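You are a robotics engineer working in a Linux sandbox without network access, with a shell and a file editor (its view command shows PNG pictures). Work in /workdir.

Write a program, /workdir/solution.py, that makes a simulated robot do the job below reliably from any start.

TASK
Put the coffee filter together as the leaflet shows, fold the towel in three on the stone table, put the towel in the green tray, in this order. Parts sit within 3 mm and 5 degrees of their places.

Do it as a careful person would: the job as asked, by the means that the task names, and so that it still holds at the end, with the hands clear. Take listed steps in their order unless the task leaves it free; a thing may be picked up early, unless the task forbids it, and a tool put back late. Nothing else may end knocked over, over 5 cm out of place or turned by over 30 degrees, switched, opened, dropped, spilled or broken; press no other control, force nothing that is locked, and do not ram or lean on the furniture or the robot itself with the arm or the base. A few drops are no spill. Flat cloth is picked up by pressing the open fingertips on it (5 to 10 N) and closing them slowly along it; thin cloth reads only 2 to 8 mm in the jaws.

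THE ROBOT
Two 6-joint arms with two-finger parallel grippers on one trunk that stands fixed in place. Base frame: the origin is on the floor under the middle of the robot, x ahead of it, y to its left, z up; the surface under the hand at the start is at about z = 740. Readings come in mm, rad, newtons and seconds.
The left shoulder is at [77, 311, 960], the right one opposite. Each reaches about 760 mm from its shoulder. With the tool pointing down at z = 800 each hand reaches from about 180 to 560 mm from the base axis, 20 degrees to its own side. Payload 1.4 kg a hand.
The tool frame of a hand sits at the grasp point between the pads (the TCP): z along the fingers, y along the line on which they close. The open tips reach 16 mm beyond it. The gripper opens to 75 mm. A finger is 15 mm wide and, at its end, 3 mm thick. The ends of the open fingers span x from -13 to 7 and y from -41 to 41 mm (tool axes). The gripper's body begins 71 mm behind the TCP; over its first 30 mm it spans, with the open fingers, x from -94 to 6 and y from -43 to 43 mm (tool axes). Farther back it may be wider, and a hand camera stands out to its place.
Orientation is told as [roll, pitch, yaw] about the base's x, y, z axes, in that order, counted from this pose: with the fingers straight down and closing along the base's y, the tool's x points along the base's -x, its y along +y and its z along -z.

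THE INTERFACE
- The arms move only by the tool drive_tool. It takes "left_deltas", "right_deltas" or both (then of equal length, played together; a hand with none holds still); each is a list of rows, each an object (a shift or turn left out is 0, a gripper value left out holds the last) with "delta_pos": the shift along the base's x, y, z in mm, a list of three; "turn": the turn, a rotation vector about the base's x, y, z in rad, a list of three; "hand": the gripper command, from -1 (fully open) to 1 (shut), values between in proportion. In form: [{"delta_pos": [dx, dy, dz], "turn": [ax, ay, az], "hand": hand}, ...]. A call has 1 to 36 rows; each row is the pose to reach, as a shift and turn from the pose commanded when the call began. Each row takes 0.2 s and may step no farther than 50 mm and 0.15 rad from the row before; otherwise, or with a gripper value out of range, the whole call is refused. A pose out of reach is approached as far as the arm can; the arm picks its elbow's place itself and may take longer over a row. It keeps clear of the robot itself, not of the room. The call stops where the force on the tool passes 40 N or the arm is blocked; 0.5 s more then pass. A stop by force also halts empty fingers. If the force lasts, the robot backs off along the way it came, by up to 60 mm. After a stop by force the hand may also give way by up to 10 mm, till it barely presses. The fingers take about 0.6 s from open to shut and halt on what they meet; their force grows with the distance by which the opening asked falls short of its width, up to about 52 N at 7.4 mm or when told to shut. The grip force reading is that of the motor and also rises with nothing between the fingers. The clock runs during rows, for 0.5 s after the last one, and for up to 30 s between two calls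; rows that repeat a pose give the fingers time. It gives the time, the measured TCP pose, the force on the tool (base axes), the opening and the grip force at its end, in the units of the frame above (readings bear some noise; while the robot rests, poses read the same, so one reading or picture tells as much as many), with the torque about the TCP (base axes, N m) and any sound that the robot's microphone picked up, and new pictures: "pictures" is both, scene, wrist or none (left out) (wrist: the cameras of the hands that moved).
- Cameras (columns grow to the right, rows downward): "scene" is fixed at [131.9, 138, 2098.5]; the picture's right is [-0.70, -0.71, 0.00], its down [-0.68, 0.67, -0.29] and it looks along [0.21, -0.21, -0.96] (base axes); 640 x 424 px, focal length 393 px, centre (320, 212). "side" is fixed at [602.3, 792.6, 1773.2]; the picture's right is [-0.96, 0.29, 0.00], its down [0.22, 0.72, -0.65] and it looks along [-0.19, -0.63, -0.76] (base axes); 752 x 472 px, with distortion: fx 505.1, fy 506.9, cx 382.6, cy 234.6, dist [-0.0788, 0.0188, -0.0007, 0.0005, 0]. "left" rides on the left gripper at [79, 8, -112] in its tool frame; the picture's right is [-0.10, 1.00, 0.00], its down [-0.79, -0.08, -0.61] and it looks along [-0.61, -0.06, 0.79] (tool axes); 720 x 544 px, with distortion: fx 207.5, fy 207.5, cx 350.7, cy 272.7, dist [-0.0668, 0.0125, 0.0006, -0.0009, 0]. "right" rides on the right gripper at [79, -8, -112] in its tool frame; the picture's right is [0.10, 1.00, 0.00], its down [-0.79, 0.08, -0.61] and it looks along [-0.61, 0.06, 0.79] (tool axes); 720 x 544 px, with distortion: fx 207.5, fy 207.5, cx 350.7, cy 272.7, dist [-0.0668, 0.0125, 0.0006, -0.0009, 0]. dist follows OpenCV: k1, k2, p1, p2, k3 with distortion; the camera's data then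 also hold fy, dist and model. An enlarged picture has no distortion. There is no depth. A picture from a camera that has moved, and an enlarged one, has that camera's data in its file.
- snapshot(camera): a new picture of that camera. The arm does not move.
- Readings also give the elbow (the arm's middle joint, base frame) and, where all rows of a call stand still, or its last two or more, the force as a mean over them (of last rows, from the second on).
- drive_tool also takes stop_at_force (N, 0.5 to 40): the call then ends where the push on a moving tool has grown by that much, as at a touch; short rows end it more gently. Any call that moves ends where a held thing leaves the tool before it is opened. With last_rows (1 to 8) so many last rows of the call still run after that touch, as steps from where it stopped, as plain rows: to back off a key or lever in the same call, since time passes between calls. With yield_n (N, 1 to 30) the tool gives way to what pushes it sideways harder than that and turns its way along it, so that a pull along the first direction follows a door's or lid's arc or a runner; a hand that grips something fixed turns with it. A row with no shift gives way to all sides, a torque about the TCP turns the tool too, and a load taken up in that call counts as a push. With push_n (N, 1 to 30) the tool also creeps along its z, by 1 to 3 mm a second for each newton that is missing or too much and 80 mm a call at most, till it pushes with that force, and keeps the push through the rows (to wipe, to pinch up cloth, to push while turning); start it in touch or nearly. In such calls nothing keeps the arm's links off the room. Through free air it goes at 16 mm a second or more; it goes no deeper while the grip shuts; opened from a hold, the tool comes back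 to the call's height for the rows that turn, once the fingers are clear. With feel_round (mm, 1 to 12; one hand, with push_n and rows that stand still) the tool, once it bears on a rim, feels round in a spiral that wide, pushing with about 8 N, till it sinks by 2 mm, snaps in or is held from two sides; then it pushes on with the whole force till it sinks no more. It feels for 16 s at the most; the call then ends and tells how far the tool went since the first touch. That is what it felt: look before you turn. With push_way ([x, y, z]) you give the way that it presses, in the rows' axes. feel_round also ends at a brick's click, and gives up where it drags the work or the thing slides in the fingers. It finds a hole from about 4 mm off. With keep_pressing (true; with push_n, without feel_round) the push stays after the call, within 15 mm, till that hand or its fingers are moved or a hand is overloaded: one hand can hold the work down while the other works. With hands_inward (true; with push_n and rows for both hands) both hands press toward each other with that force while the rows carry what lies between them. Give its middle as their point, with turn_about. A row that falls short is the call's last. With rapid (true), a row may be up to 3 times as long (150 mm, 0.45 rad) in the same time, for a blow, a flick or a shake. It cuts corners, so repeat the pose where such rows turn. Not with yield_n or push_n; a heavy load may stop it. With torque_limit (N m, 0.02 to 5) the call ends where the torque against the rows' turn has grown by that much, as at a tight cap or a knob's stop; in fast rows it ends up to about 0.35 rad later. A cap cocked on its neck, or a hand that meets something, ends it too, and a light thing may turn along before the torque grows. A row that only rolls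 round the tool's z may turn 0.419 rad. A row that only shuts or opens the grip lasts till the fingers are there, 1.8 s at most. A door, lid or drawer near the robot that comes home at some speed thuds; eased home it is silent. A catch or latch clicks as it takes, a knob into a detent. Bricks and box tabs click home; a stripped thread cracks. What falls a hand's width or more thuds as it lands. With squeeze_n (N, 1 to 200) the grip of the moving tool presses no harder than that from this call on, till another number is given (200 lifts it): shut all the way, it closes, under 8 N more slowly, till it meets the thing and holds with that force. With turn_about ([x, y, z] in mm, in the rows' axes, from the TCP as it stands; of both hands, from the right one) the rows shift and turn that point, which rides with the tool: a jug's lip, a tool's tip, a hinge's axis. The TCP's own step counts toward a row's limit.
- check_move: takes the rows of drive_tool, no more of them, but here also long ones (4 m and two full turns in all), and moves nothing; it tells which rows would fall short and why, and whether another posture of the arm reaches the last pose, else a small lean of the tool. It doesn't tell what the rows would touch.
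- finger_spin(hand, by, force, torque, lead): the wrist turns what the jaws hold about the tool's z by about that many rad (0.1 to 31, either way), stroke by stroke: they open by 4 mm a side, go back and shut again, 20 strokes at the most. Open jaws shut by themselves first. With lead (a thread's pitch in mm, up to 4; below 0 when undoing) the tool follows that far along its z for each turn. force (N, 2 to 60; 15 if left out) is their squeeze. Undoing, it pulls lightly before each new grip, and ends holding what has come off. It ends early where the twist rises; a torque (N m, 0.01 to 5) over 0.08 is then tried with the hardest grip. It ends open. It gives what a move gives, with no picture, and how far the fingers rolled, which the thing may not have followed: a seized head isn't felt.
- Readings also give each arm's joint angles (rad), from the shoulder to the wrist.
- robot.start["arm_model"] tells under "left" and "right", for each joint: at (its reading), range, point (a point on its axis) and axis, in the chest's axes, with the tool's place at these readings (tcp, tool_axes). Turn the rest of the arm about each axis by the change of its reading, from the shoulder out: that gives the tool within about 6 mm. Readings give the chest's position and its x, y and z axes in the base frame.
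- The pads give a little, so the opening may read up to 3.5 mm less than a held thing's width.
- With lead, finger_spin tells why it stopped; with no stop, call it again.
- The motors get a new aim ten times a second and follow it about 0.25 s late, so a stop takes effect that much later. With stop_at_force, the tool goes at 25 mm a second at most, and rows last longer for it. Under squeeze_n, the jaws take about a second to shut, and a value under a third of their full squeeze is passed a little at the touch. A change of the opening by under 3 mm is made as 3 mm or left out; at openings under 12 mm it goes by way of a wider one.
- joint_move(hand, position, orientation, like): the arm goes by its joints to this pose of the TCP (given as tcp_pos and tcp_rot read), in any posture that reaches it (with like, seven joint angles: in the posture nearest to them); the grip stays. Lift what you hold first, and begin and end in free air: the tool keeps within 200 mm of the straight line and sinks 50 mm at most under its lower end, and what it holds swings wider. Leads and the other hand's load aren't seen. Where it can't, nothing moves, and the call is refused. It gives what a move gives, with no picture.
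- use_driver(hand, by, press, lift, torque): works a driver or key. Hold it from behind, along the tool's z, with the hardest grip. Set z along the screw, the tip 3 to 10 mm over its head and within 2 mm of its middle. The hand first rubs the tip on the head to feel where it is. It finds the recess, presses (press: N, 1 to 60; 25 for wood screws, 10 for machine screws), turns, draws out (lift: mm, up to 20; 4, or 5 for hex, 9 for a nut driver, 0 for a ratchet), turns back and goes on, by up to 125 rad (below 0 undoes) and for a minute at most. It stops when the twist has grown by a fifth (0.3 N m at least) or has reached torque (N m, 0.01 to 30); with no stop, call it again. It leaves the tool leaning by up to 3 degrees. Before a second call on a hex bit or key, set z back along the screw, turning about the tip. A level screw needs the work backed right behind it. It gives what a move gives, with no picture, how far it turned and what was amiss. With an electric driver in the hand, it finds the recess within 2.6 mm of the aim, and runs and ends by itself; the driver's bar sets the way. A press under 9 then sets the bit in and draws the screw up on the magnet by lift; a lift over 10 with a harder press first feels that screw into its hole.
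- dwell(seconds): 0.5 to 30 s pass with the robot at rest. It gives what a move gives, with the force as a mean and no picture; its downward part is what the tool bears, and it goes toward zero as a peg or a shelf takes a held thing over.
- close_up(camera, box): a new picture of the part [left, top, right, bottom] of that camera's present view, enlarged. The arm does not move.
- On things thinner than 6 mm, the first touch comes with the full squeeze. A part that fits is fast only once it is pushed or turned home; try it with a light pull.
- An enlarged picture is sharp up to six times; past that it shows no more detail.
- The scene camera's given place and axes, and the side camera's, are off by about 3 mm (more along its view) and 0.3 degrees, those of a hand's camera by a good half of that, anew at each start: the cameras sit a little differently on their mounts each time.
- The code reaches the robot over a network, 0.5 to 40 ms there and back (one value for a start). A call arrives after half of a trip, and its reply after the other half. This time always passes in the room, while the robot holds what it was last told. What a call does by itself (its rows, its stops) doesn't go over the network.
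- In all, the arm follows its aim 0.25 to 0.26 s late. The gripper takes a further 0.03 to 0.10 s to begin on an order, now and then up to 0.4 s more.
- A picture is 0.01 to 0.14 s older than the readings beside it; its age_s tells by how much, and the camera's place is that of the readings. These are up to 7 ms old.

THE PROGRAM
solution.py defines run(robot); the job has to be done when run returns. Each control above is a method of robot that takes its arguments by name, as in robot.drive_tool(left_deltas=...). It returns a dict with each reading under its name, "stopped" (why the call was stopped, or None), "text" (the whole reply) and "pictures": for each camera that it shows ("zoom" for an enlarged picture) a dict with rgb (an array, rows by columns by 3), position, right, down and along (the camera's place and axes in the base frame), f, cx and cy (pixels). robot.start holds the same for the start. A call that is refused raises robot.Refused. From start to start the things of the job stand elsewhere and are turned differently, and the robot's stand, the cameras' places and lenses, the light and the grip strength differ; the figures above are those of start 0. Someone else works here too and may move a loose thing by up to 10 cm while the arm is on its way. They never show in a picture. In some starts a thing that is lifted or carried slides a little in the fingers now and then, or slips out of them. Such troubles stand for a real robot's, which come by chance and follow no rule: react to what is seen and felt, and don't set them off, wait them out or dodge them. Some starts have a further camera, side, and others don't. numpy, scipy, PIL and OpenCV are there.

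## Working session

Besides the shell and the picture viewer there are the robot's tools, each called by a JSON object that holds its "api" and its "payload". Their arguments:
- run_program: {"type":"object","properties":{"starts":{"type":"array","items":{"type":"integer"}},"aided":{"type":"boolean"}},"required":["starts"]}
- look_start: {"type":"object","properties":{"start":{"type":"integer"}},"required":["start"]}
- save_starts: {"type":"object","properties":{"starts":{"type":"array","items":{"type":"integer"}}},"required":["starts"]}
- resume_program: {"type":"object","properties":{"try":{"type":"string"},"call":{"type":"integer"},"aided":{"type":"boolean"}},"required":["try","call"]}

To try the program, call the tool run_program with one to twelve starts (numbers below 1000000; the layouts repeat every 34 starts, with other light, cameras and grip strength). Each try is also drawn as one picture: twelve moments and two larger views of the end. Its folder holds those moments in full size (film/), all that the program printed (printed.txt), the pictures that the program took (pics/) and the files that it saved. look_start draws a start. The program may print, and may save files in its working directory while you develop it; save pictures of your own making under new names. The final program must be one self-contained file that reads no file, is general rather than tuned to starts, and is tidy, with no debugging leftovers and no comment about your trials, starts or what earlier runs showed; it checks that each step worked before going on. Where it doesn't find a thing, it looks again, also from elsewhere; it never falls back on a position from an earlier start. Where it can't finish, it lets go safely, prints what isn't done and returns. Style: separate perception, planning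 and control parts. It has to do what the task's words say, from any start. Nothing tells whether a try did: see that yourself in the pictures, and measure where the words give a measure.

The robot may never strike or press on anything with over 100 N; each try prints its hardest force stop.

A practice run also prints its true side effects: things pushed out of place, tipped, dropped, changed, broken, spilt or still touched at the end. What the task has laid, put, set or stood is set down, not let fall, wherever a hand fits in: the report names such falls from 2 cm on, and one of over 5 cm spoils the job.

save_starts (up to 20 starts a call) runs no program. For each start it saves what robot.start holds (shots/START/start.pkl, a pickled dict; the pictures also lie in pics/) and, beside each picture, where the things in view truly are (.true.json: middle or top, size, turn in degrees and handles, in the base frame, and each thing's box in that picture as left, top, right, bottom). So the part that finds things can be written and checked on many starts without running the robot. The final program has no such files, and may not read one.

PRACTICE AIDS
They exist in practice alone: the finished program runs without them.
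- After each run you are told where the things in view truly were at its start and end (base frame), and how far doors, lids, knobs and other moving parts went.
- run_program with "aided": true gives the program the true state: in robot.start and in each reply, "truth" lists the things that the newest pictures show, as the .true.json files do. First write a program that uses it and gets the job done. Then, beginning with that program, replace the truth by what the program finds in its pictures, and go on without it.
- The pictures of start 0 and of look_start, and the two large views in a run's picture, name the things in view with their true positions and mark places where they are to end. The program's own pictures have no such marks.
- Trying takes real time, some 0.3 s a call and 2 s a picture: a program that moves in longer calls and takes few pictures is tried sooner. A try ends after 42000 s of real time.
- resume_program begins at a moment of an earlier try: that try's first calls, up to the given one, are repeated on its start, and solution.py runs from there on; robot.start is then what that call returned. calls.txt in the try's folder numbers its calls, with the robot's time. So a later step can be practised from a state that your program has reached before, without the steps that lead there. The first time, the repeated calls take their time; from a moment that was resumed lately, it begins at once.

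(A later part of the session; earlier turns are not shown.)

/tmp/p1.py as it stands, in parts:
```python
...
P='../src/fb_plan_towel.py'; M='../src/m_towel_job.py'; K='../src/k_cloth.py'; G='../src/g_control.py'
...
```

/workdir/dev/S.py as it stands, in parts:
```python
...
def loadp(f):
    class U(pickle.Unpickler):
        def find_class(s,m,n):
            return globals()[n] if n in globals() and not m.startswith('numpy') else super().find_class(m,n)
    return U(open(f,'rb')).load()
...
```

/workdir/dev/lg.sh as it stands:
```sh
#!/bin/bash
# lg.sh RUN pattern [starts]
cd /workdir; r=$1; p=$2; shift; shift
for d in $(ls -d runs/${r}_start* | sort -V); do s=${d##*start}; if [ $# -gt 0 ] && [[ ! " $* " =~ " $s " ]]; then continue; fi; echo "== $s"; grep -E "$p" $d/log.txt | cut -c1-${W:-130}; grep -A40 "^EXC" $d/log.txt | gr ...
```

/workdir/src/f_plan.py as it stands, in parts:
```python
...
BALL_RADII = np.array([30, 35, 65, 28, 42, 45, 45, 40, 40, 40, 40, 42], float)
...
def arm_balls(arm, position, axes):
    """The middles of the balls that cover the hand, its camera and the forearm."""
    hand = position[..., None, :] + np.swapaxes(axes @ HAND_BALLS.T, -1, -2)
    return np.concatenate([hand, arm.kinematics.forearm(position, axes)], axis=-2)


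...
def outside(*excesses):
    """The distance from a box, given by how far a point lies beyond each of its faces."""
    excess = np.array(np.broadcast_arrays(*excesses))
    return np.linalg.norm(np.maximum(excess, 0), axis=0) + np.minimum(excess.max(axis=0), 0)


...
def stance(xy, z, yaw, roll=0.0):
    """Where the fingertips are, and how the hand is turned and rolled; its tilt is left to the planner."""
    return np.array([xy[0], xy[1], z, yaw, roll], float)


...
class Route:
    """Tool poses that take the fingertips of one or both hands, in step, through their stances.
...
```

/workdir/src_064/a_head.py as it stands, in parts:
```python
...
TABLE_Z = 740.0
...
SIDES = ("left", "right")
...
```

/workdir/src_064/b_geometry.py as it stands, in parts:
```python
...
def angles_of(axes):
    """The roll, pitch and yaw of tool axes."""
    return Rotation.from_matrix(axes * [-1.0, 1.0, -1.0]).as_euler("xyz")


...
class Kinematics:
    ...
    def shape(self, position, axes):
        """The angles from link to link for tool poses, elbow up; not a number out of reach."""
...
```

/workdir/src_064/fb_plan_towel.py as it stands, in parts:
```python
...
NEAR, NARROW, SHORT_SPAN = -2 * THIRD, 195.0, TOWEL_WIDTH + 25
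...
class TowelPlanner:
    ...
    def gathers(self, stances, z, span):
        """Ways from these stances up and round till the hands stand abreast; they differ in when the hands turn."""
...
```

```bash
cd /workdir/dev; for s in 236 202; do echo == $s; awk '/STEP survey/{f++} f==1' ../runs/067_start$s/log.txt | head -32 | cut -c1-190; done; echo == 100; awk '/STEP survey/{f++} f==1' ../runs/064_start100/log.txt | head -26 | cut -c1-190
```

```text
== 236
STEP survey []  built 0 ['cup', 'chamber', 'plunger', 'lid']
#70 t=77/67 r[5] [713.5, -181.9, 819.5] F[0.2, -0.5, 1.3] op 74.9 
TRACK #72 cup seen 0.18 moved [-2.2 -1.   1. ] tilt 12.7/15 err [-1.3  2.  -0.3]
#73 t=80/70 r[6] [719.5, -181.3, 872.9] F[0.5, 1.1, -1.7] op 74.9 
#74 t=81/70 r[3] [699.8, -184.7, 877.8] F[6.6, 1.4, 0.0] op 74.9 
TRACK #76 cup seen 0.89 moved [-1.1  2.9  1.4] tilt 14.5/15 err [-1.1  5.4  0.3]
#77 t=84/72 r[4] [715.4, -179.3, 824.5] F[0.1, 0.8, 1.0] op 74.9 
#79 t=85/73 r[1] [717.4, -179.3, 822.2] F[5.8, 0.9, -0.9] op 74.9 
#81 t=87/75 r[1] [723.5, -177.9, 832.5] F[-4.1, -0.3, -0.4] op 74.9 
#83 t=89/76 r[1] [715.1, -179.6, 821.0] F[8.2, 1.9, -1.7] op 74.9 
#85 t=90/77 r[1] [723.7, -176.8, 835.3] F[-7.9, -1.5, 1.3] op 74.9 
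#86 t=93/79 r[6] [708.0, -187.4, 782.3] F[0.1, 0.8, 2.0] op 74.9 {'stop_at_force': 12.0}
#88 t=95/80 r[1] [709.7, -185.1, 783.9] F[-6.2, -0.8, 1.2] op 74.9 
#90 t=96/81 r[1] [713.1, -185.8, 787.1] F[-6.7, -1.0, 1.6] op 74.9 
#92 t=98/82 r[1] [709.7, -184.6, 783.2] F[2.4, 0.5, 0.7] op 74.9 
#93 t=100/84 r[1] [711.7, -184.1, 786.0] F[0.9, 0.3, 0.0] op 54.6 {'squeeze_n': 20.0}
#94 t=101/85 r[2] [711.1, -184.3, 784.8] F[-2.7, -0.6, -0.1] op 54.3 {'squeeze_n': 45.0}
#95 t=102/87 r[2] [713.5, -182.6, 800.3] F[0.0, 0.5, -2.9] op 54.3 
TRACK #97 cup seen 0.51 moved [-8.  -4.  -1.9] tilt 16.5/15 err [-9.2  0.4 -1.1]
FIRM cup 1.9 seen 0.51
#98 t=106/91 r[14] [701.0, -170.2, 895.4] F[-3.8, -0.5, -0.8] op 0.0  stopped in row 5 (right hand): the held thing left the tool; the commanded pose is now the measured one
#99 t=108/92 r[2] [700.9, -170.3, 895.2] F[-2.8, -0.1, -1.6] op 74.9 
#100 t=109/93 r[5] [699.7, -171.3, 932.9] F[-2.0, -0.5, -1.7] op 74.9 
TRACK #102 cup seen 0.00 moved [0. 0. 0.] tilt 0.0/0 err [-238.3  114.1    8. ]
STEP relocate ['cup'] False built 0 ['cup', 'chamber', 'plunger', 'lid']
#103 t=114/96 r[14] [179.2, -333.3, 1038.7] F[-0.9, 1.5, -2.6] op 74.9 
#106 t=118/99 r[12] [566.1, -165.9, 880.8] F[-6.0, -1.4, -1.1] op 74.9 
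TRACK #108 cup seen 1.00 moved [ 17.4   2.6 -44.7] tilt 1.0/0 err [-165.     7.9  -38.7]
TRACK #108 chamber seen 0.34 moved [  2.5  -0.3 -17.6] tilt 18.1/0 err [ 67.5 -19.2 -18. ]
TRACK #108 plunger seen 1.00 moved [-27.8  -8.6  46.5] tilt 0.9/15 err [ 126.2 -137.2   47.5]
TRACK #108 lid seen 1.00 moved [-2.2 -0.3  5.1] tilt 0.9/0 err [-2.3  3.9  3.1]
#109 t=120/101 r[5] [423.3, -44.8, 883.9] F[4.0, 2.2, -0.3] op 74.9 
== 202
STEP survey []  built 0 ['cup', 'chamber', 'plunger', 'lid']
#64 t=70/62 r[5] [713.1, -179.8, 826.4] F[-0.4, 0.0, 0.2] op 74.9 
TRACK #66 cup seen 0.19 moved [-0.2 -0.5  0. ] tilt 13.1/15 err [-2.3  1.2 -1.1]
#67 t=73/64 r[5] [718.1, -178.7, 877.1] F[1.1, -1.0, -1.5] op 74.9 
#68 t=74/65 r[3] [696.0, -182.7, 879.1] F[8.3, 1.4, -0.2] op 74.9 
TRACK #70 cup seen 0.91 moved [-1.2  2.   0.1] tilt 14.9/15 err [-3.9  3.  -0.8]
#71 t=76/67 r[4] [711.6, -178.5, 826.7] F[1.1, 0.4, 1.0] op 74.9 
#73 t=78/68 r[1] [719.5, -177.1, 831.5] F[-7.6, -1.7, -0.1] op 74.9 
#75 t=80/69 r[1] [716.1, -175.6, 826.9] F[5.8, 0.8, 0.1] op 74.9 
#77 t=83/72 r[5] [707.1, -184.9, 785.5] F[0.7, -0.4, 1.0] op 74.9 {'stop_at_force': 12.0}
#79 t=85/73 r[1] [710.7, -182.6, 788.3] F[-6.0, -1.3, 1.1] op 74.9 
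#81 t=87/74 r[1] [708.3, -184.6, 785.0] F[-0.1, 0.4, -1.4] op 74.9 
#83 t=89/75 r[1] [709.9, -184.4, 787.9] F[-0.7, 0.5, -1.6] op 74.9 
#84 t=91/77 r[1] [711.4, -184.0, 791.4] F[-4.6, -0.4, -1.1] op 54.9 {'squeeze_n': 20.0}
#85 t=92/78 r[2] [711.1, -183.7, 791.2] F[-0.3, 0.7, -1.2] op 54.2 {'squeeze_n': 45.0}
#86 t=93/80 r[2] [709.5, -180.5, 805.0] F[3.3, 0.0, -2.3] op 54.2 
TRACK #88 cup seen 0.37 moved [-7.9 -2.6 -1.3] tilt 17.4/15 err [-11.6  -2.2  -1.6]
TRACK #88 cup seen 0.37 moved [-8.  -2.6 -1.4] tilt 17.4/15 err [-11.7  -2.2  -1.6]
TRACK #88 cup seen 0.38 moved [-2.1 -0.1 -1.5] tilt 16.2/15 err [-10.   -1.5  -1.3]
TRACK #88 cup seen 0.39 moved [-11.9  -4.2   0.6] tilt 17.2/15 err [-10.9  -1.9  -1.5]
TRACK #88 cup seen 0.40 moved [2.3 2.  1.5] tilt 15.3/15 err [3.2 5.6 0.8]
TRACK #88 cup seen 0.09 moved [-20.4  -8.3  -0.4] tilt 27.6/15 err [-19.7  -6.7  -3.5]
TRACK #88 cup seen 0.00 moved [0. 0. 0.] tilt 16.1/15 err [-4.6 -0.4 -7.2]
TRACK #88 cup seen 0.00 moved [0. 0. 0.] tilt 4.5/15 err [-1.3  1.  -7.9]
TRACK #88 cup seen 0.22 moved [-18.8  -7.1   3.7] tilt 23.7/15 err [-23.4  -8.3  -3.3]
TRACK #88 cup seen 0.00 moved [0. 0. 0.] tilt 13.8/15 err [ 2.1  2.5 -7.7]
TRACK #88 cup seen 0.07 moved [-11.3  -3.1   1.4] tilt 38.0/15 err [-19.1  -5.5  -3.9]
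TRACK #88 cup seen 0.08 moved [-3.7  0.3  0.5] tilt 36.4/15 err [-16.3  -7.9  -8.9]
TRACK #88 cup seen 0.00 moved [0. 0. 0.] tilt 4.5/15 err [ -1.2   0.4 -14.9]
TRACK #88 cup seen 0.00 moved [0. 0. 0.] tilt 30.1/15 err [-10.8  -3.4 -11.6]
TRACK #88 cup seen 0.00 moved [0. 0. 0.] tilt 13.8/15 err [  3.8   2.7 -14.5]
TRACK #88 cup seen 0.00 moved [0. 0. 0.] tilt 44.3/15 err [-14.7  -4.9  -8.2]
== 100
STEP survey []  built 0 ['cup', 'chamber', 'plunger', 'lid']
#70 t=79/71 r[11] [716.9, -182.0, 822.5] F[0.1, 0.7, 0.3] op 75.1 
TRACK #72 cup seen 0.00 moved [0. 0. 0.] tilt 14.2/15 err [ 0.   0.6 -1.6]
#73 t=82/73 r[6] [720.6, -181.4, 876.3] F[1.3, 0.4, -2.8] op 75.1 
#74 t=83/74 r[3] [701.2, -185.9, 878.5] F[7.5, 0.9, -0.2] op 75.1 
TRACK #76 cup seen 0.79 moved [-1.2  2.2  0.9] tilt 14.4/15 err [-1.3  2.7 -0.7]
#77 t=86/76 r[4] [717.1, -179.8, 825.9] F[0.1, 0.4, 1.0] op 75.1 
#79 t=89/78 r[5] [712.0, -186.0, 785.6] F[0.2, 0.6, 1.4] op 75.1 {'stop_at_force': 12.0}
#81 t=92/81 r[1] [711.0, -186.8, 781.8] F[3.0, 0.9, -0.2] op 54.8 {'squeeze_n': 20.0}
#82 t=93/82 r[2] [711.0, -186.8, 781.8] F[1.5, 0.0, 0.2] op 54.0 {'squeeze_n': 45.0}
#83 t=94/84 r[3] [713.8, -182.6, 802.2] F[-0.8, -0.4, -3.3] op 54.0 
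TRACK #85 cup seen 0.43 moved [-7.  -4.   1.8] tilt 16.7/15 err [-10.   -2.   -1.7]
TRACK #85 cup seen 0.43 moved [-7.  -4.   1.8] tilt 16.7/15 err [-10.   -2.   -1.7]
TRACK #85 cup seen 0.26 moved [-1.8 -1.9  0.8] tilt 16.7/15 err [-9.2 -2.4 -2. ]
TRACK #85 cup seen 0.42 moved [-11.7  -5.9   3.8] tilt 16.9/15 err [-10.1  -2.   -1.7]
TRACK #85 cup seen 0.00 moved [0. 0. 0.] tilt 15.0/15 err [ 1.3  3.9 -3.6]
TRACK #85 cup seen 0.43 moved [-15.7  -7.3   6.9] tilt 16.9/15 err [-10.2  -2.1  -1.7]
TRACK #85 cup seen 0.00 moved [0. 0. 0.] tilt 15.1/15 err [ -3.6   1.2 -10.5]
TRACK #85 cup seen 0.00 moved [0. 0. 0.] tilt 4.5/15 err [ -0.2   2.6 -10.9]
TRACK #85 cup seen 0.00 moved [0. 0. 0.] tilt 29.0/15 err [-6.7 -0.1 -9.2]
TRACK #85 cup seen 0.00 moved [0. 0. 0.] tilt 15.0/15 err [  3.1   4.1 -10.4]
TRACK #85 cup seen 0.19 moved [-6.5 -1.7 10.9] tilt 20.9/15 err [-6.9  0.4 -2.2]
TRACK #85 cup seen 0.00 moved [0. 0. 0.] tilt 15.1/15 err [ -4.9  -0.  -17.2]
TRACK #85 cup seen 0.00 moved [0. 0. 0.] tilt 4.5/15 err [  0.    2.1 -17.9]
TRACK #85 cup seen 0.00 moved [0. 0. 0.] tilt 29.0/15 err [ -9.6  -1.9 -15.3]
TRACK #85 cup seen 0.00 moved [0. 0. 0.] tilt 15.0/15 err [  4.9   4.3 -17.2]
```

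```bash
cd /workdir/dev; grep -vE '^TRACK' ../runs/067_start202/log.txt | awk '/^#86 /{f=1} f' | grep -E 'STEP|stopped|LYING|RIGHT|FIRM|NOTE|^#(8|9)[0-9] ' | head -70 | cut -c1-200; grep -n "left the tool" ../runs/067_start202/log.txt | cut -c1-100 | head -20
```

```text
#86 t=93/80 r[2] [709.5, -180.5, 805.0] F[3.3, 0.0, -2.3] op 54.2 
FIRM cup 2.5 seen 0.37
#89 t=97/86 r[14] [527.8, -55.6, 821.8] F[-0.1, 0.0, 0.9] op 54.2 
#92 t=99/90 r[2] [529.1, -57.0, 804.5] F[-2.8, -2.5, 0.9] op 54.2 
#94 t=101/92 r[1] [531.8, -53.9, 802.0] F[-3.8, -3.7, 0.6] op 54.2 
#96 t=103/94 r[1] [528.3, -57.0, 799.1] F[3.9, 3.4, -2.5] op 54.2 
#98 t=105/96 r[1] [530.9, -54.2, 802.1] F[0.9, 1.4, -2.5] op 54.2 
STEP relocate ['cup'] False built 0 ['cup', 'chamber', 'plunger', 'lid']
STEP survey []  built 0 ['cup', 'chamber', 'plunger', 'lid']
FIRM cup -1.0 seen 0.89
#151 t=159/148 r[2] [521.0, -59.1, 797.5] F[6.3, 2.7, 4.0] op 54.6 {'stop_at_force': 10.0} stopped in row 2 (right hand): the force on the tool changed by as much as was asked; the commanded pose now 
STEP relocate ['cup'] True built 0 ['cup', 'chamber', 'plunger', 'lid']
FIRM chamber 1.9 seen 0.81
FIRM chamber 2.1 seen 0.84
FIRM chamber 1.4 seen 0.78
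NOTE #204 slip_on -99 {'cha': ([-5, -5, 66], 5)} cup [519. -52. 777.] 0
#218 t=221/216 r[2] [507.0, -127.9, 807.7] F[-4.5, -2.8, -0.3] op 54.6 {'stop_at_force': 10.0} stopped in row 2 (right hand): the force on the tool changed by as much as was asked; the commanded pose 
STEP add ['chamber'] False built 1 ['plunger', 'lid', 'chamber']
STEP survey []  built 0 ['cup', 'chamber', 'plunger', 'lid']
FIRM chamber -0.0 seen 0.89
FIRM chamber 0.4 seen 0.86
FIRM chamber -0.1 seen 0.83
NOTE #279 slip_on -99 {'cha': ([-6, -4, 68], 5)} cup [519. -52. 777.] 0
#288 t=285/283 r[2] [509.2, -125.8, 806.7] F[-4.7, -1.6, 0.4] op 54.6 {'stop_at_force': 10.0} stopped in row 2 (right hand): the force on the tool changed by as much as was asked; the commanded pose n
STEP add ['chamber'] False built 1 ['plunger', 'lid', 'chamber']
STEP survey []  built 0 ['cup', 'chamber', 'plunger', 'lid']
FIRM chamber 0.2 seen 0.88
FIRM chamber 0.2 seen 0.84
FIRM chamber -0.3 seen 0.90
NOTE #349 slip_on [1.7 1.2 0.8] {'cha': ([2, 1, 59], 3)} cup [521. -52. 777.] 0
STEP in_place ['chamber'] True built 1 ['plunger', 'lid']
STEP leave ['chamber'] True built 2 ['plunger', 'lid']
STEP add ['chamber'] True built 2 ['plunger', 'lid']
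STEP add ['plunger'] False built 2 ['plunger', 'lid']
STEP knob False
STEP knob False
STEP knob False
STEP knob False
STEP survey []  built 2 ['plunger', 'lid']
FIRM plunger -1.0 seen 0.97
FIRM plunger -2.1 seen 0.97
FIRM plunger -2.1 seen 0.97
FIRM plunger -2.1 seen 0.97
FIRM plunger -2.1 seen 0.97
FIRM plunger -2.1 seen 0.97
NOTE #451 lower_into [1.3 0.2 5.5] {'cha': ([-1, -1, 56], 0), 'plu': ([0, 0, 59], 1)} cup [521. -52. 777.] 0
STEP knob True
STEP in_place ['plunger'] True built 2 ['lid']
STEP leave ['plunger'] True built 3 ['lid']
STEP add ['plunger'] True built 3 ['lid']
FIRM lid 2.4 seen 0.81
FIRM lid 2.1 seen 0.81
FIRM lid 2.1 seen 0.81
FIRM lid 2.1 seen 0.81
FIRM lid 2.1 seen 0.81
NOTE #524 slip_on [4.1 2.  1.2] {'cha': ([0, 0, 56], 0), 'plu': ([0, 1, 54], 0), 'lid': ([1, 0, 96], 0)} cup [522. -51. 777.] 0
STEP lidknob 0.30
STEP in_place ['lid'] True built 3 []
STEP leave ['lid'] True built 4 []
STEP add ['lid'] True built 4 []
NOTE #530 END 0 {'cha': ([0, 1, 56], 0), 'plu': ([0, 1, 54], 0), 'lid': ([1, 1, 96], 0)} cup [522. -51. 777.] 0
#1236 t=1489/3097 l[15] [317.8, -257.6, 953.6] F[-0.4, 0.9, -0.2] op 44.8 r[15] [473.1, -233.7, 952.5] F[0.2, -0.1, 0.2] op 44.8  stops so far: 1 stopped in row 1 (left hand): the arm was blocked (arm
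#1456 t=1781/3889 l[15] [300.1, -252.6, 916.7] F[1.3, -3.4, 0.4] op 45.5 r[15] [488.1, -243.6, 917.4] F[1.8, 0.0, 0.0] op 44.8  left hand out of reach, approached as far as the arm can: row 1 (row 1: 
#1669 t=1944/4047 l[11] [678.6, 184.6, 765.8] F[-2.2, 7.5, 0.6] op 74.5  stops so far: 3 stopped in row 11 (left hand): the arm was blocked (hand on something outside); the commanded pose is now the m
STEP in_place ['lid'] False built 4 []
STEP in_place ['lid'] False built 4 []
STEP in_place ['lid'] False built 4 []
STEP lidknob 0.30
STEP survey []  built 4 []
```

```bash
cd /workdir/dev; W=200 ./lg.sh 067 '^(PINCH|HANG|SPREAD|TROUBLE|LOOK|WIPE)' 202 | head -90
```

```text
== 202
LOOK #582 surv [[-236, -95, 1], [-324, -88, 1], [-304, -105, 22], [-208, 31, 47]] [137, 87, 33, 169] 0.17 815.0 hems [] 
PINCH #585 right flat V- b59 w36 op 5.6 tilt 0.14 err [4.8 5.6 0.1]
HANG #590 est 0 true 264 {'right': (2, 38, 3.1)}
LOOK #597 one_ [[-145, -5, 1], [-229, -95, 1], [-289, -196, 1], [-203, 27, 11]] [67, 123, 117, 240] 0.29 782.0 hems [] 
PINCH #599 left tip V- b47 w48 op 0.0 tilt 0.73 err [18.5 -1.8  4.8]
PINCH #604 left tip V- b55 w50 op 0.0 tilt 0.73 err [15.   1.2  4.3]
LOOK #610 surv [[-153, -26, 1], [-228, -95, 1], [-300, -193, 1], [-201, 18, 9]] [66, 101, 122, 233] 0.28 783.0 hems [] 
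PINCH #613 right tip V- b42 w48 op 2.8 tilt 0.14 err [2.6 4.9 1.2]
HANG #618 est 423 true 415 {'right': (2, 18, 2.8)}
LOOK #622 one_ [[-111, 54, 1], [-277, 5, 1], [-275, -157, 168], [-194, -127, 1]] [199, 172, 233, 187] 0.28 926.0 hems [] 
LOOK #630 surv [[-110, 53, 1], [-280, 0, 1], [-291, -171, 14], [-194, -126, 1]] [198, 177, 172, 107] 0.34 783.0 hems [] 
PINCH #634 right flat V- b48 w36 op 1.4 tilt 0.11 err [1.1 2.1 0.8]
HANG #639 est 430 true 460 {'right': (0, 17, 1.4)}
LOOK #643 one_ [[-264, -151, 171], [-187, -36, 2], [-116, 31, 1], [-216, 74, 3]] [286, 218, 98, 108] 0.35 921.0 hems [] 
PINCH #647 left tip V- b51 w48 op 2.4 tilt 0.56 err [  7.6 -11.1   7. ]
SPREAD #655 350 429 {'left': (2, 50, 2.1), 'right': (0, 17, 1.4)} [(413, 1.3), (434, 4.2)] hang 207 of 296
LOOK #658 both [[-246, -259, 28], [-184, -91, 1], [-243, 193, 23], [-80, 4, 1]] [312, 180, 292, 250] 0.5 798.0 hems [(280, 1, 0, 2)] 
LOOK #663 chan [[-221, -168, 16], [-191, -69, 1], [-245, 204, 16], [-76, 17, 1]] [236, 104, 280, 252] 0.52 790.0 hems [] 
PINCH #666 right flat V- b48 w36 op 2.4 tilt 0.09 err [-3.7 -3.6  1. ]
TROUBLE #693 the hands have no room to lay the towel run>from_both_hands>lift>go>first_fit
LOOK #724 surv [[-235, -192, 17], [-180, -95, 1], [-172, 149, 14], [-10, -59, 1]] [261, 113, 244, 264] 0.55 776.0 hems [] 
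LOOK #728 look [[-235, -192, 17], [-180, -95, 1], [-172, 149, 14], [-10, -59, 1]] [261, 113, 244, 264] 0.55 776.0 hems [] 
PINCH #732 right tip V- b36 w48 op 3.1 tilt 0.12 err [ 0.6 -1.3  0.9]
HANG #737 est 442 true 406 {'right': (0, 28, 3.1)}
LOOK #741 one_ [[-268, -163, 204], [-275, -24, 11], [-170, 101, 10], [-209, -32, 1]] [248, 237, 164, 139] 0.24 947.0 hems [] 
PINCH #745 left tip V- b37 w48 op 2.4 tilt 0.44 err [ 5.2 -7.7  4.8]
SPREAD #754 362 435 {'left': (2, 11, 2.4), 'right': (0, 26, 3.1)} [(425, 0.9), (440, 4.3)] hang 172 of 288
LOOK #757 both [[-234, -266, 56], [-159, -130, 1], [-264, 160, 45], [-113, -10, 1]] [287, 164, 311, 231] 0.43 798.0 hems [(280, 1, 26, 6)] 
LOOK #762 chan [[-238, -260, 32], [-160, -119, 1], [-259, 167, 35], [-103, -6, 1]] [289, 163, 305, 235] 0.52 786.0 hems [(280, 1, 18, 13)] 
PINCH #764 right end V- b54 w48 op 7.0 tilt 0.10 err [-2.5  3.1  0.4]
TROUBLE #791 the hands have no room to lay the towel run>from_both_hands>lift>go>first_fit
LOOK #799 surv [[-252, -273, 31], [-155, -131, 1], [-150, 141, 3], [-43, -94, 1]] [276, 174, 273, 259] 0.59 771.0 hems [(277, 2, 0, 2)] 
PINCH #802 right flat V- b55 w36 op 3.1 tilt 0.10 err [ 0.9 -5.9 -0.6]
LOOK #809 surv [[-260, -274, 32], [-150, -137, 1], [-103, 129, 3], [0, -103, 2]] [313, 178, 271, 255] 0.64 772.0 hems [(272, 2, 2, 2)] 
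PINCH #813 right flat V- b55 w36 op 2.8 tilt 0.10 err [-0.  -8.5 -0.7]
PINCH #813 left flat V- b55 w36 op 2.1 tilt 0.12 err [-1.2 -3.7  0.3]
SPREAD #822 208 242 {'left': (2, 19, 1.8), 'right': (3, 8, 2.4)} [(241, 0.2), (247, 7.0)] hang 366 of 410
LOOK #826 fold [[-247, -149, 9], [-231, 119, 15], [83, 128, 130], [82, -118, 115]] [347, 270, 335, 248] 0.84 871.0 hems [(280, 1, 0, -1)] 
WIPE #837 fold [1.8, 2.4] span 240 hem before 247 after 259 z [9 1]
LOOK #842 survF [[-254, -152, 1], [-233, 114, 14], [-74, 86, 8], [-145, -162, 1]] [108, 267, 161, 259] 0.39 760.0 hems [(306, 2, 24, 13)] 
PINCH #844 right flat V- b53 w36 op 8.0 tilt 0.13 err [ 1.7 -2.5  2.9]
HANG #849 est 483 true 431 {'right': (3, 12, 3.1)}
LOOK #853 one_ [[-255, -73, 1], [-153, 136, 12], [-267, -133, 9], [-276, -147, 195]] [208, 233, 292, 186] 0.34 945.0 hems [] 
PINCH #856 left flat V- b46 w36 op 0.3 tilt 0.16 err [-0.8  2.2  2.6]
PINCH #861 left flat V- b46 w36 op 0.0 tilt 0.18 err [ 4.1 -2.3  3.5]
HANG #869 est 492 true 425 {'right': (3, 11, 3.1)}
LOOK #873 one_ [[-237, -61, 1], [-159, 125, 13], [-274, -143, 10], [-278, -151, 201]] [222, 203, 293, 191] 0.35 951.0 hems [] 
PINCH #876 left tip V- b41 w48 op 2.1 tilt 0.21 err [-1.2 -3.8  2.4]
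SPREAD #883 370 432 {'left': (1, 18, 2.1), 'right': (3, 9, 3.1)} [(415, 1.5), (437, 0.4)] hang 195 of 281
LOOK #886 both [[-127, 21, 1], [-258, 160, 54], [-54, -139, 10], [-251, -269, 43]] [319, 198, 365, 238] 0.57 800.0 hems [(280, 1, 3, 0)] 
LOOK #891 chan [[-126, 23, 1], [-255, 159, 51], [-52, -140, 10], [-282, -261, 4]] [325, 194, 364, 259] 0.61 796.0 hems [] 
PINCH #894 right end V- b47 w48 op 2.1 tilt 0.13 err [2.2 1.5 0.1]
SPREAD #904 195 316 {'left': (1, 20, 2.1), 'right': (2, 28, 2.1)} [(310, 2.0), (321, 3.5)] hang 245 of 409
LOOK #907 both [[-130, 196, 1], [-285, 167, 117], [-256, -154, 128], [-132, -178, 7]] [374, 195, 323, 174] 0.65 872.0 hems [(280, 1, 0, -1)] 
LOOK #912 chan [[-116, 211, 1], [-281, 168, 116], [-211, -160, 3], [-143, -164, 7]] [377, 205, 354, 68] 0.66 861.0 hems [] 
PINCH #916 right flat V- b50 w36 op 1.8 tilt 0.10 err [ 2.3 11.1 -0.3]
SPREAD #931 195 453 {'left': (1, 20, 2.1), 'right': (3, 9, 1.8)} [(431, 1.6), (458, -0.7)] hang 191 of 401
LOOK #934 both [[-109, 39, 1], [-256, 168, 53], [-112, -85, 3], [-252, -278, 43]] [350, 202, 296, 241] 0.44 798.0 hems [(280, 1, 92, 0)] 
LOOK #940 chan [[-105, 47, 1], [-253, 169, 51], [-112, -80, 1], [-249, -252, 12]] [332, 198, 291, 219] 0.43 796.0 hems [] 
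PINCH #943 right flat V- b49 w36 op 2.4 tilt 0.11 err [-0.9 -5.5  1. ]
TROUBLE #970 the hands have no room to lay the towel run>from_both_hands>lift>go>first_fit
LOOK #990 surv [[-57, -73, 7], [-186, 99, 13], [-101, -108, 1], [-265, -257, 12]] [277, 216, 225, 221] 0.4 789.0 hems [] 
PINCH #993 right flat V- b44 w36 op 2.4 tilt 0.09 err [-2.7 -6.3  0.4]
HANG #998 est 441 true 449 {'right': (0, 24, 2.4)}
LOOK #1002 one_ [[-270, -153, 202], [-217, -74, 1], [-202, 69, 1], [-229, -55, 1]] [227, 222, 145, 128] 0.23 942.0 hems [] 
LOOK #1010 surv [[-250, -171, 2], [-216, -75, 1], [-202, 69, 1], [-229, -55, 1]] [117, 102, 145, 128] 0.27 803.0 hems [] 
PINCH #1013 right flat V- b55 w36 op 1.8 tilt 0.11 err [0.6 3.9 2.1]
HANG #1018 est 411 true 425 {'right': (1, 34, 1.8)}
LOOK #1022 one_ [[-242, -13, 4], [-275, -125, 133], [-174, 35, 4], [-172, 34, 1]] [84, 173, 229, 3] 0.25 907.0 hems [] 
PINCH #1026 left tip V- b48 w48 op 2.4 tilt 0.52 err [ 12.3 -11.5   6.9]
SPREAD #1031 331 310 {'left': (2, 12, 2.4), 'right': (1, 32, 1.8)} [(315, 7.7)] hang 277 of 313
LOOK #1034 both [[-120, -205, 1], [-297, -163, 89], [-260, 149, 98], [-124, 170, 1]] [376, 202, 314, 168] 0.65 865.0 hems [(280, 1, 0, 2)] 
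LOOK #1039 chan [[-114, -220, 1], [-292, -158, 93], [-236, 142, 3], [-148, 155, 1]] [377, 209, 319, 88] 0.67 869.0 hems [] 
PINCH #1042 left flat V- b53 w36 op 2.4 tilt 0.13 err [2.3 2.2 1.4]
SPREAD #1057 195 451 {'left': (3, 2, 2.1), 'right': (1, 29, 1.8)} [(436, 2.4), (456, -0.8)] hang 211 of 406
LOOK #1060 both [[-72, -142, 1], [-275, -276, 14], [-96, -21, 1], [-250, 161, 38]] [354, 243, 312, 241] 0.5 795.0 hems [(280, 1, 3, 0)] 
LOOK #1065 chan [[-69, -133, 1], [-305, -256, 18], [-89, -9, 1], [-245, 165, 34]] [348, 266, 328, 237] 0.56 787.0 hems [(280, 1, 0, 0)] 
PINCH #1068 right flat V- b48 w36 op 3.1 tilt 0.11 err [0.8 4.8 0.9]
SPREAD #1078 195 330 {'left': (3, 3, 2.1), 'right': (0, 25, 1.8)} [(312, 2.6), (335, 4.3)] hang 264 of 404
LOOK #1081 both [[-241, -156, 61], [-30, -195, 1], [-18, 197, 1], [-252, 161, 38]] [319, 222, 392, 239] 0.88 801.0 hems [(280, 1, 0, 0), (280, 1, 0, -1)] 
LOOK #1087 chan [[-305, -178, 9], [-30, -195, 1], [-18, 197, 1], [-248, 164, 35]] [348, 276, 392, 234] 0.91 787.0 hems [(280, 1, 0, -1)] 
PINCH #1090 right flat V- b44 w36 op 2.4 tilt 0.27 err [2.9 7.4 0. ]
SPREAD #1105 195 453 {'left': (3, 3, 2.1), 'right': (1, 22, 2.4)} [(428, -0.3), (458, 2.3)] hang 177 of 404
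LOOK #1108 both [[-82, -115, 1], [-238, -275, 50], [-79, -6, 1], [-247, 161, 38]] [324, 228, 315, 240] 0.49 797.0 hems [(280, 1, 73, 0)] 
LOOK #1113 chan [[-80, -112, 1], [-289, -254, 1], [-70, 4, 1], [-245, 165, 35]] [325, 252, 338, 240] 0.54 788.0 hems [(280, 1, 56, 1)] 
PINCH #1116 right flat V- b50 w36 op 2.4 tilt 0.10 err [-3.7 -0.9 -0.9]
TROUBLE #1143 the hands have no room to lay the towel run>from_both_hands>lift>go>first_fit
LOOK #1151 surv [[-70, -141, 1], [-295, -251, 1], [-22, -70, 1], [-196, 83, 5]] [258, 250, 327, 232] 0.47 786.0 hems [(317, 2, 90, 0)] 
PINCH #1154 right tip V- b27 w62 op 9.4 tilt 0.11 err [ 0.9 -9.1  0.9]
```

```bash
cd /workdir/dev; L=../runs/067_start202/log.txt; grep -E '^#(66[4-9]|68[0-1]|69[2-9]|70[0-9]|71[0-9]|72[0-2]) ' $L | cut -c1-250 | awk 'NR<=14 || NR%5==0'; echo; grep -E '^#(76[5-6]|94[4-5]|111[7-8]|123[0-9]|124[0-2]|145[0-9]|146[0-5]) ' $L | cut -c1-330
```

```text
#664 t=736/1052 r[20] [444.7, -216.9, 762.8] F[0.7, -0.5, 1.9] op 35.7 
#665 t=736/1054 r[1] [448.4, -212.3, 762.8] F[-4.0, -1.3, 1.6] op 35.7 
#666 t=741/1066 r[16] [431.1, -209.3, 756.5] F[0.0, -1.0, 8.7] op 2.4 {'push_n': 7.0, 'push_way': [0, 0, -1], 'squeeze_n': 15.0}
#667 check_move left hand would fall short: row 1, 2, 3, 4, 5 (row 1: the arm would meet the robot's body; short by 24.0 mm and 0.087 rad; another posture of the arm reaches the last pose)
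#668 check_move left hand would fall short: row 1, 2, 3, 4, 5 (row 1: the arm would meet the robot's body; short by 24.0 mm and 0.087 rad; another posture of the arm reaches the last pose)
#669 check_move left hand would fall short: row 1, 2, 3, 4, 5 (row 1: the arm would meet the robot's body; short by 24.0 mm and 0.087 rad; another posture of the arm reaches the last pose)
#680 check_move left hand would fall short: row 1, 2, 3, 4, 5 (row 1: the arm would meet the robot's body; short by 24.0 mm and 0.087 rad; another posture of the arm reaches the last pose)
#681 check_move left hand would fall short: row 1, 2, 3, 4, 5 (row 1: the arm would meet the robot's body; short by 24.0 mm and 0.087 rad; another posture of the arm reaches the last pose)
#692 check_move left hand would fall short: row 1, 2, 3, 4, 5, 6 (row 1: the arm would meet the robot's body; short by 24.0 mm and 0.087 rad; another posture of the arm reaches the last pose)
#693 check_move left hand would fall short: row 1, 2, 3, 4, 5 (row 1: the arm would meet the robot's body; short by 24.0 mm and 0.087 rad; another posture of the arm reaches the last pose)
#695 t=743/1078 l[3] [291.1, -234.4, 790.0] F[-2.0, 3.5, 0.5] op 2.1 r[3] [511.0, -263.7, 778.9] F[-3.3, -0.4, 1.5] op 2.4 
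#696 t=744/1082 l[2] [289.7, -232.4, 788.4] F[-2.2, 5.0, 1.4] op 44.8 r[2] [507.4, -264.6, 779.2] F[0.0, 0.1, 0.7] op 45.1 
#697 t=746/1086 l[6] [285.6, -235.4, 898.0] F[0.9, 0.6, -2.4] op 44.8 r[6] [509.7, -266.4, 913.0] F[0.1, 0.4, -1.4] op 45.1  left hand out of reach, approached as far as the arm can: row 5 (row 5: the arm would meet the other arm; short by 26.0 mm an
#698 t=746/1087 l[16] [285.6, -233.4, 904.7] F[0.8, -0.3, -2.1] op 44.8 r[16] [505.2, -265.2, 922.0] F[-0.9, -0.5, -2.0] op 45.1  left hand out of reach, approached as far as the arm can: row 1 (row 1: the arm would meet the other arm; short by 25.0 
#699 t=747/1088 l[4] [279.8, -230.8, 907.0] F[1.7, -3.8, -0.5] op 44.8  left hand out of reach, approached as far as the arm can: row 2 (row 2: the arm would meet the other arm; short by 8.0 mm and 0.017 rad)
#704 t=751/1091 l[16] [279.6, -231.0, 907.3] F[1.3, -3.5, -0.9] op 44.8 r[16] [504.8, -265.2, 930.7] F[-2.2, 0.2, -1.4] op 45.1  left hand out of reach, approached as far as the arm can: row 1 (row 1: the arm would meet the other arm; short by 29.0 m
#709 t=754/1094 r[4] [504.9, -265.2, 930.8] F[-2.4, 0.5, -0.8] op 45.1  right hand out of reach, approached as far as the arm can: row 1 (row 1: the arm would meet the other arm; short by 7.0 mm and 0.0 rad)
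#714 t=758/1097 l[4] [279.6, -231.0, 907.9] F[1.6, -2.1, -0.1] op 44.8  left hand out of reach, approached as far as the arm can: row 1 (row 1: the arm would meet the other arm; short by 6.0 mm and 0.017 rad)
#719 t=762/1099 l[16] [279.6, -231.1, 908.1] F[0.6, -1.1, 0.0] op 44.8 r[16] [505.0, -265.2, 930.8] F[-2.4, 0.7, -0.2] op 45.1  left hand out of reach, approached as far as the arm can: row 1 (row 1: the arm would meet the other arm; short by 29.0 mm

#765 check_move left hand would fall short: row 1, 2, 3, 4, 5 (row 1: the arm would meet the robot's body; short by 26.0 mm and 0.122 rad; another posture of the arm reaches the last pose)
#766 check_move left hand would fall short: row 1, 2, 3, 4, 5, 6 (row 1: the arm would meet the robot's body; short by 26.0 mm and 0.122 rad; another posture of the arm reaches the last pose)
#944 check_move left hand would fall short: row 1, 2, 3, 4, 5 (row 1: the arm would meet the robot's body; short by 21.0 mm and 0.105 rad; another posture of the arm reaches the last pose)
#945 check_move left hand would fall short: row 1, 2, 3, 4, 5 (row 1: the arm would meet the robot's body; short by 21.0 mm and 0.105 rad; another posture of the arm reaches the last pose)
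#1117 check_move left hand would fall short: row 1 (row 1: the arm would meet the robot's body; short by 17.0 mm and 0.087 rad; another posture of the arm reaches the last pose)
#1118 check_move left hand would fall short: row 1 (row 1: the arm would meet the robot's body; short by 17.0 mm and 0.087 rad; another posture of the arm reaches the last pose)
#1230 check_move left hand would fall short: row 1, 2, 3, 4, 5, 6, 7, 8, 9, 10, 11 (row 1: the arm would meet the robot's body; short by 28.0 mm and 0.122 rad; another posture of the arm reaches the last pose)
#1231 check_move left hand would fall short: row 1, 2, 3, 4, 5, 6, 7 (row 1: the arm would meet the robot's body; short by 28.0 mm and 0.122 rad; another posture of the arm reaches the last pose)
#1233 t=1484/3086 l[4] [315.5, -265.3, 791.4] F[-3.2, 6.2, 0.8] op 3.8 r[4] [478.0, -232.3, 775.6] F[-4.3, -0.1, 1.1] op 2.1 
#1234 t=1486/3092 l[2] [314.6, -263.9, 790.3] F[1.4, -2.7, -0.4] op 44.8 r[2] [478.5, -232.6, 776.6] F[-0.6, -0.3, 1.0] op 44.8 
#1235 t=1488/3096 l[6] [318.9, -258.7, 956.1] F[3.5, -6.5, 0.2] op 44.8 r[6] [473.2, -233.8, 952.7] F[0.7, 0.7, -0.9] op 44.8  left hand out of reach, approached as far as the arm can: row 6 (row 6: the arm would meet the other arm; short by 5.0 mm and 0.017 rad)
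#1236 t=1489/3097 l[15] [317.8, -257.6, 953.6] F[-0.4, 0.9, -0.2] op 44.8 r[15] [473.1, -233.7, 952.5] F[0.2, -0.1, 0.2] op 44.8  stops so far: 1 stopped in row 1 (left hand): the arm was blocked (arm near the other arm); the commanded pose is now the measured one
#1237 t=1490/3097 l[4] [314.1, -258.3, 950.6] F[0.4, 0.3, -1.1] op 44.8  left hand out of reach, approached as far as the arm can: row 1 (row 1: the arm would meet the other arm; short by 3.0 mm and 0.017 rad) stops so far: 1
#1238 t=1490/3098 r[4] [473.1, -233.7, 952.5] F[0.2, -0.1, -0.4] op 44.8  right hand out of reach, approached as far as the arm can: row 1 (row 1: the arm would meet the other arm; short by 7.0 mm and 0.0 rad) stops so far: 1
#1239 t=1491/3098 l[15] [314.3, -258.8, 951.1] F[-0.1, 1.5, -1.1] op 44.8 r[15] [473.1, -233.7, 952.5] F[-0.3, 1.1, -0.9] op 44.8  left hand out of reach, approached as far as the arm can: row 1 (row 1: the arm would meet the other arm; short by 6.0 mm and 0.035 rad) stops so far: 1
#1240 t=1492/3099 l[4] [314.3, -258.9, 951.3] F[0.4, 0.9, -1.3] op 44.8  left hand out of reach, approached as far as the arm can: row 1 (row 1: the arm would meet the other arm; short by 13.0 mm and 0.035 rad) stops so far: 1
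#1241 t=1493/3099 r[4] [473.1, -233.7, 952.5] F[-0.1, -0.5, -0.6] op 44.8  right hand out of reach, approached as far as the arm can: row 1 (row 1: the arm would meet the other arm; short by 7.0 mm and 0.0 rad) stops so far: 1
#1242 t=1493/3100 l[15] [314.3, -259.0, 951.5] F[-0.1, 0.8, -1.3] op 44.8 r[15] [473.1, -233.7, 952.5] F[0.6, 0.0, -0.2] op 44.8  left hand out of reach, approached as far as the arm can: row 1 (row 1: the arm would meet the other arm; short by 6.0 mm and 0.035 rad) stops so far: 1
#1450 check_move left hand would fall short: row 1, 2, 3, 4, 5, 6, 7, 8, 9, 10, 11 (row 1: the arm would meet the robot's body; short by 29.0 mm and 0.122 rad; another posture of the arm reaches the last pose)
#1451 check_move left hand would fall short: row 1, 2, 3, 4, 5, 6 (row 1: the arm would meet the robot's body; short by 29.0 mm and 0.122 rad; another posture of the arm reaches the last pose)
#1453 t=1777/3882 l[4] [302.7, -261.8, 792.0] F[-2.8, 4.6, 0.9] op 2.4 r[4] [490.0, -243.3, 778.4] F[-3.7, -0.5, 1.3] op 2.4  stops so far: 1
#1454 t=1779/3885 l[2] [302.9, -260.1, 791.4] F[1.6, -2.7, 0.8] op 45.5 r[2] [486.8, -244.9, 779.1] F[-3.7, -0.4, 0.5] op 44.8  stops so far: 1
#1455 t=1780/3888 l[6] [302.8, -256.0, 918.7] F[-0.1, -0.6, -1.8] op 45.5 r[6] [493.8, -242.9, 916.2] F[2.2, 0.0, -1.0] op 44.8  left hand out of reach, approached as far as the arm can: row 5 (row 5: the arm would meet the other arm; short by 6.0 mm and 0.0 rad) stops so far: 1
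#1456 t=1781/3889 l[15] [300.1, -252.6, 916.7] F[1.3, -3.4, 0.4] op 45.5 r[15] [488.1, -243.6, 917.4] F[1.8, 0.0, 0.0] op 44.8  left hand out of reach, approached as far as the arm can: row 1 (row 1: the arm would meet the other arm; short by 26.0 mm and 0.017 rad) right hand out of reach, approached as far as the arm can: row 1
#1457 t=1782/3889 l[4] [296.2, -252.2, 914.1] F[3.5, -6.2, 0.5] op 45.5  left hand out of reach, approached as far as the arm can: row 1 (row 1: the arm would meet the other arm; short by 3.0 mm and 0.017 rad) stops so far: 2
#1458 t=1783/3890 r[4] [488.2, -243.6, 917.3] F[2.1, 0.4, 0.4] op 44.8  right hand out of reach, approached as far as the arm can: row 2 (row 2: the arm would meet the other arm; short by 10.0 mm and 0.052 rad) stops so far: 2
#1459 t=1783/3890 l[16] [296.3, -252.4, 914.3] F[2.8, -6.9, -0.3] op 45.5 r[16] [492.2, -243.0, 929.1] F[-3.1, 0.3, -0.6] op 44.8  left hand out of reach, approached as far as the arm can: row 1 (row 1: the arm would meet the other arm; short by 17.0 mm and 0.052 rad) right hand out of reach, approached as far as the arm can: ro
#1460 t=1784/3891 l[4] [296.3, -252.4, 914.3] F[2.0, -5.6, 0.4] op 45.5  left hand out of reach, approached as far as the arm can: row 1 (row 1: the arm would meet the other arm; short by 11.0 mm and 0.035 rad) stops so far: 2
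#1461 t=1785/3891 r[4] [490.2, -243.1, 929.7] F[-1.8, -0.2, -0.6] op 44.8  right hand out of reach, approached as far as the arm can: row 1 (row 1: the arm would meet the other arm; short by 8.0 mm and 0.017 rad) stops so far: 2
#1462 t=1786/3892 l[17] [296.3, -252.4, 914.4] F[3.5, -5.3, 1.2] op 45.5 r[17] [490.2, -243.1, 929.8] F[-1.7, -0.9, -0.8] op 44.8  left hand out of reach, approached as far as the arm can: row 1 (row 1: the arm would meet the other arm; short by 17.0 mm and 0.035 rad) right hand out of reach, approached as far as the arm can: ro
#1463 t=1786/3892 l[4] [296.3, -252.4, 914.4] F[2.3, -5.2, 0.6] op 45.5  left hand out of reach, approached as far as the arm can: row 1 (row 1: the arm would meet the other arm; short by 12.0 mm and 0.035 rad) stops so far: 2
#1464 t=1787/3892 r[4] [490.3, -243.0, 929.8] F[-1.1, -0.1, -0.8] op 44.8  right hand out of reach, approached as far as the arm can: row 1 (row 1: the arm would meet the other arm; short by 8.0 mm and 0.0 rad) stops so far: 2
#1465 t=1788/3893 l[17] [296.2, -252.4, 914.5] F[2.2, -4.5, 0.0] op 45.5 r[17] [491.0, -243.0, 940.0] F[-2.4, -1.2, -1.4] op 44.8  left hand out of reach, approached as far as the arm can: row 1 (row 1: the arm would meet the other arm; short by 16.0 mm and 0.035 rad) stops so far: 2
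```

```bash
cd /workdir/dev; cat > t84.py <<'E'
from S import *
for n in (693,791,970,1143,1231,1359,1451):
    J=loadp(f'/workdir/runs/067_start202/trouble_{n}.pkl'); arm=J.rig.arms['left']; P=J.planner
    st={s:J.hands.stance(s) for s in SIDES}
    w=next(P.gathers(st,TABLE_Z+405,NARROW)); r=Route(P.room,P.arms,w,40.)
    def d(pose):
        b=arm_balls(arm,*pose); x,y,z=b.T
        return 'plat',(outside(x-150,abs(y)-420,z-850)-BALL_RADII).astype(int)[[2,3,4]],'stand',(outside(np.hypot(x-60,y+300)-62,z-1000)-BALL_RADII).astype(int)[[2,3,4]],'cam',b[3].astype(int)
    print(n,st['left'],'tilt %.2f'%-angles_of(arm.aim[1])[1],st['right'][:2],*d(arm.pose)); print('     row1 tilt',r.tilts['left'][:4],*d((r.poses['left'][0][0],r.poses['left'][1][0])))
E
python3 t84.py; grep -h "robot's body" ../runs/05[2-8]_*/log.txt | cut -c1-150 | awk '{print $2,$3}' | sort | uniq -c | sort -rn | head
```

```text
693 [ 222.81 -165.31  774.73    0.75   -0.46] tilt 0.05 [ 431.57 -202.54] plat [12  9 52] stand [124  45 151] cam [ 121 -178  887]
     row1 tilt [0.1 0.1 0.1 0.1] plat [21 24 66] stand [113  33 138] cam [ 117 -190  902]
791 [ 219.85 -158.36  772.84    0.75   -0.43] tilt -0.00 [ 422.88 -235.63] plat [13 11 53] stand [131  54 160] cam [ 122 -170  889]
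     row1 tilt [0.1 0.1 0.1 0.1] plat [20 25 66] stand [114  35 139] cam [ 115 -187  903]
970 [ 221.85 -160.37  777.82    0.75   -0.42] tilt -0.00 [ 378.5  -204.14] plat [15 16 56] stand [129  49 157] cam [ 125 -176  894]
     row1 tilt [0.1 0.1 0.1 0.1] plat [16 24 63] stand [113  34 138] cam [ 110 -185  902]
1143 [ 223.65 -157.88  778.07    0.75   -0.43] tilt -0.00 [ 425.19 -219.1 ] plat [15 16 56] stand [131  50 159] cam [ 127 -176  894]
     row1 tilt [0.1 0.1 0.1 0.1] plat [23 25 68] stand [119  40 144] cam [ 120 -184  903]
1231 [ 219.7  -161.46  771.      0.75   -0.45] tilt -0.00 [ 372.6  -135.02] plat [12 10 52] stand [128  50 157] cam [ 123 -175  888]
     row1 tilt [0.1 0.1 0.1 0.1] plat [14 23 61] stand [107  29 133] cam [ 108 -190  901]
1359 [ 221.33 -158.32  776.82    0.75   -0.41] tilt -0.00 [ 402.26 -220.21] plat [14 15 55] stand [131  52 159] cam [ 124 -173  893]
     row1 tilt [0.1 0.1 0.1 0.1] plat [21 24 66] stand [117  37 141] cam [ 116 -185  902]
1451 [ 216.55 -155.03  768.94    0.75   -0.44] tilt -0.05 [ 396.79 -144.06] plat [11  7 50] stand [133  58 162] cam [ 120 -164  885]
     row1 tilt [0.05 0.1  0.1  0.1 ] plat [17 28 63] stand [117  38 144] cam [ 113 -183  906]
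     20 check_move left
      1 t=187/194 l[3]
```

```bash
cd /workdir/dev; python3 - <<'E'
import cv2,glob
f=sorted(glob.glob('/workdir/runs/067_start202/film/*'));print(f)
im=cv2.imread('/workdir/runs/067_start202/film.png');print(im.shape)
cv2.imwrite('m.png',cv2.resize(im,None,fx=1500/im.shape[1],fy=1500/im.shape[1],interpolation=cv2.INTER_AREA))
E
```

```text
['/workdir/runs/067_start202/film/00_0s.png', '/workdir/runs/067_start202/film/01_228s.png', '/workdir/runs/067_start202/film/02_631s.png', '/workdir/runs/067_start202/film/03_1053s.png', '/workdir/runs/067_start202/film/04_1357s.png', '/workdir/runs/067_start202/film/05_1689s.png', '/workdir/runs/067_start202/film/06_1958s.png', '/workdir/runs/067_start202/film/07_2020s.png', '/workdir/runs/067_start202/film/08_2085s.png', '/workdir/runs/067_start202/film/09_2164s.png', '/workdir/runs/067_start202/film/10_2236s.png', '/workdir/runs/067_start202/film/11_2290s.png']
(1000, 1280, 3)
```

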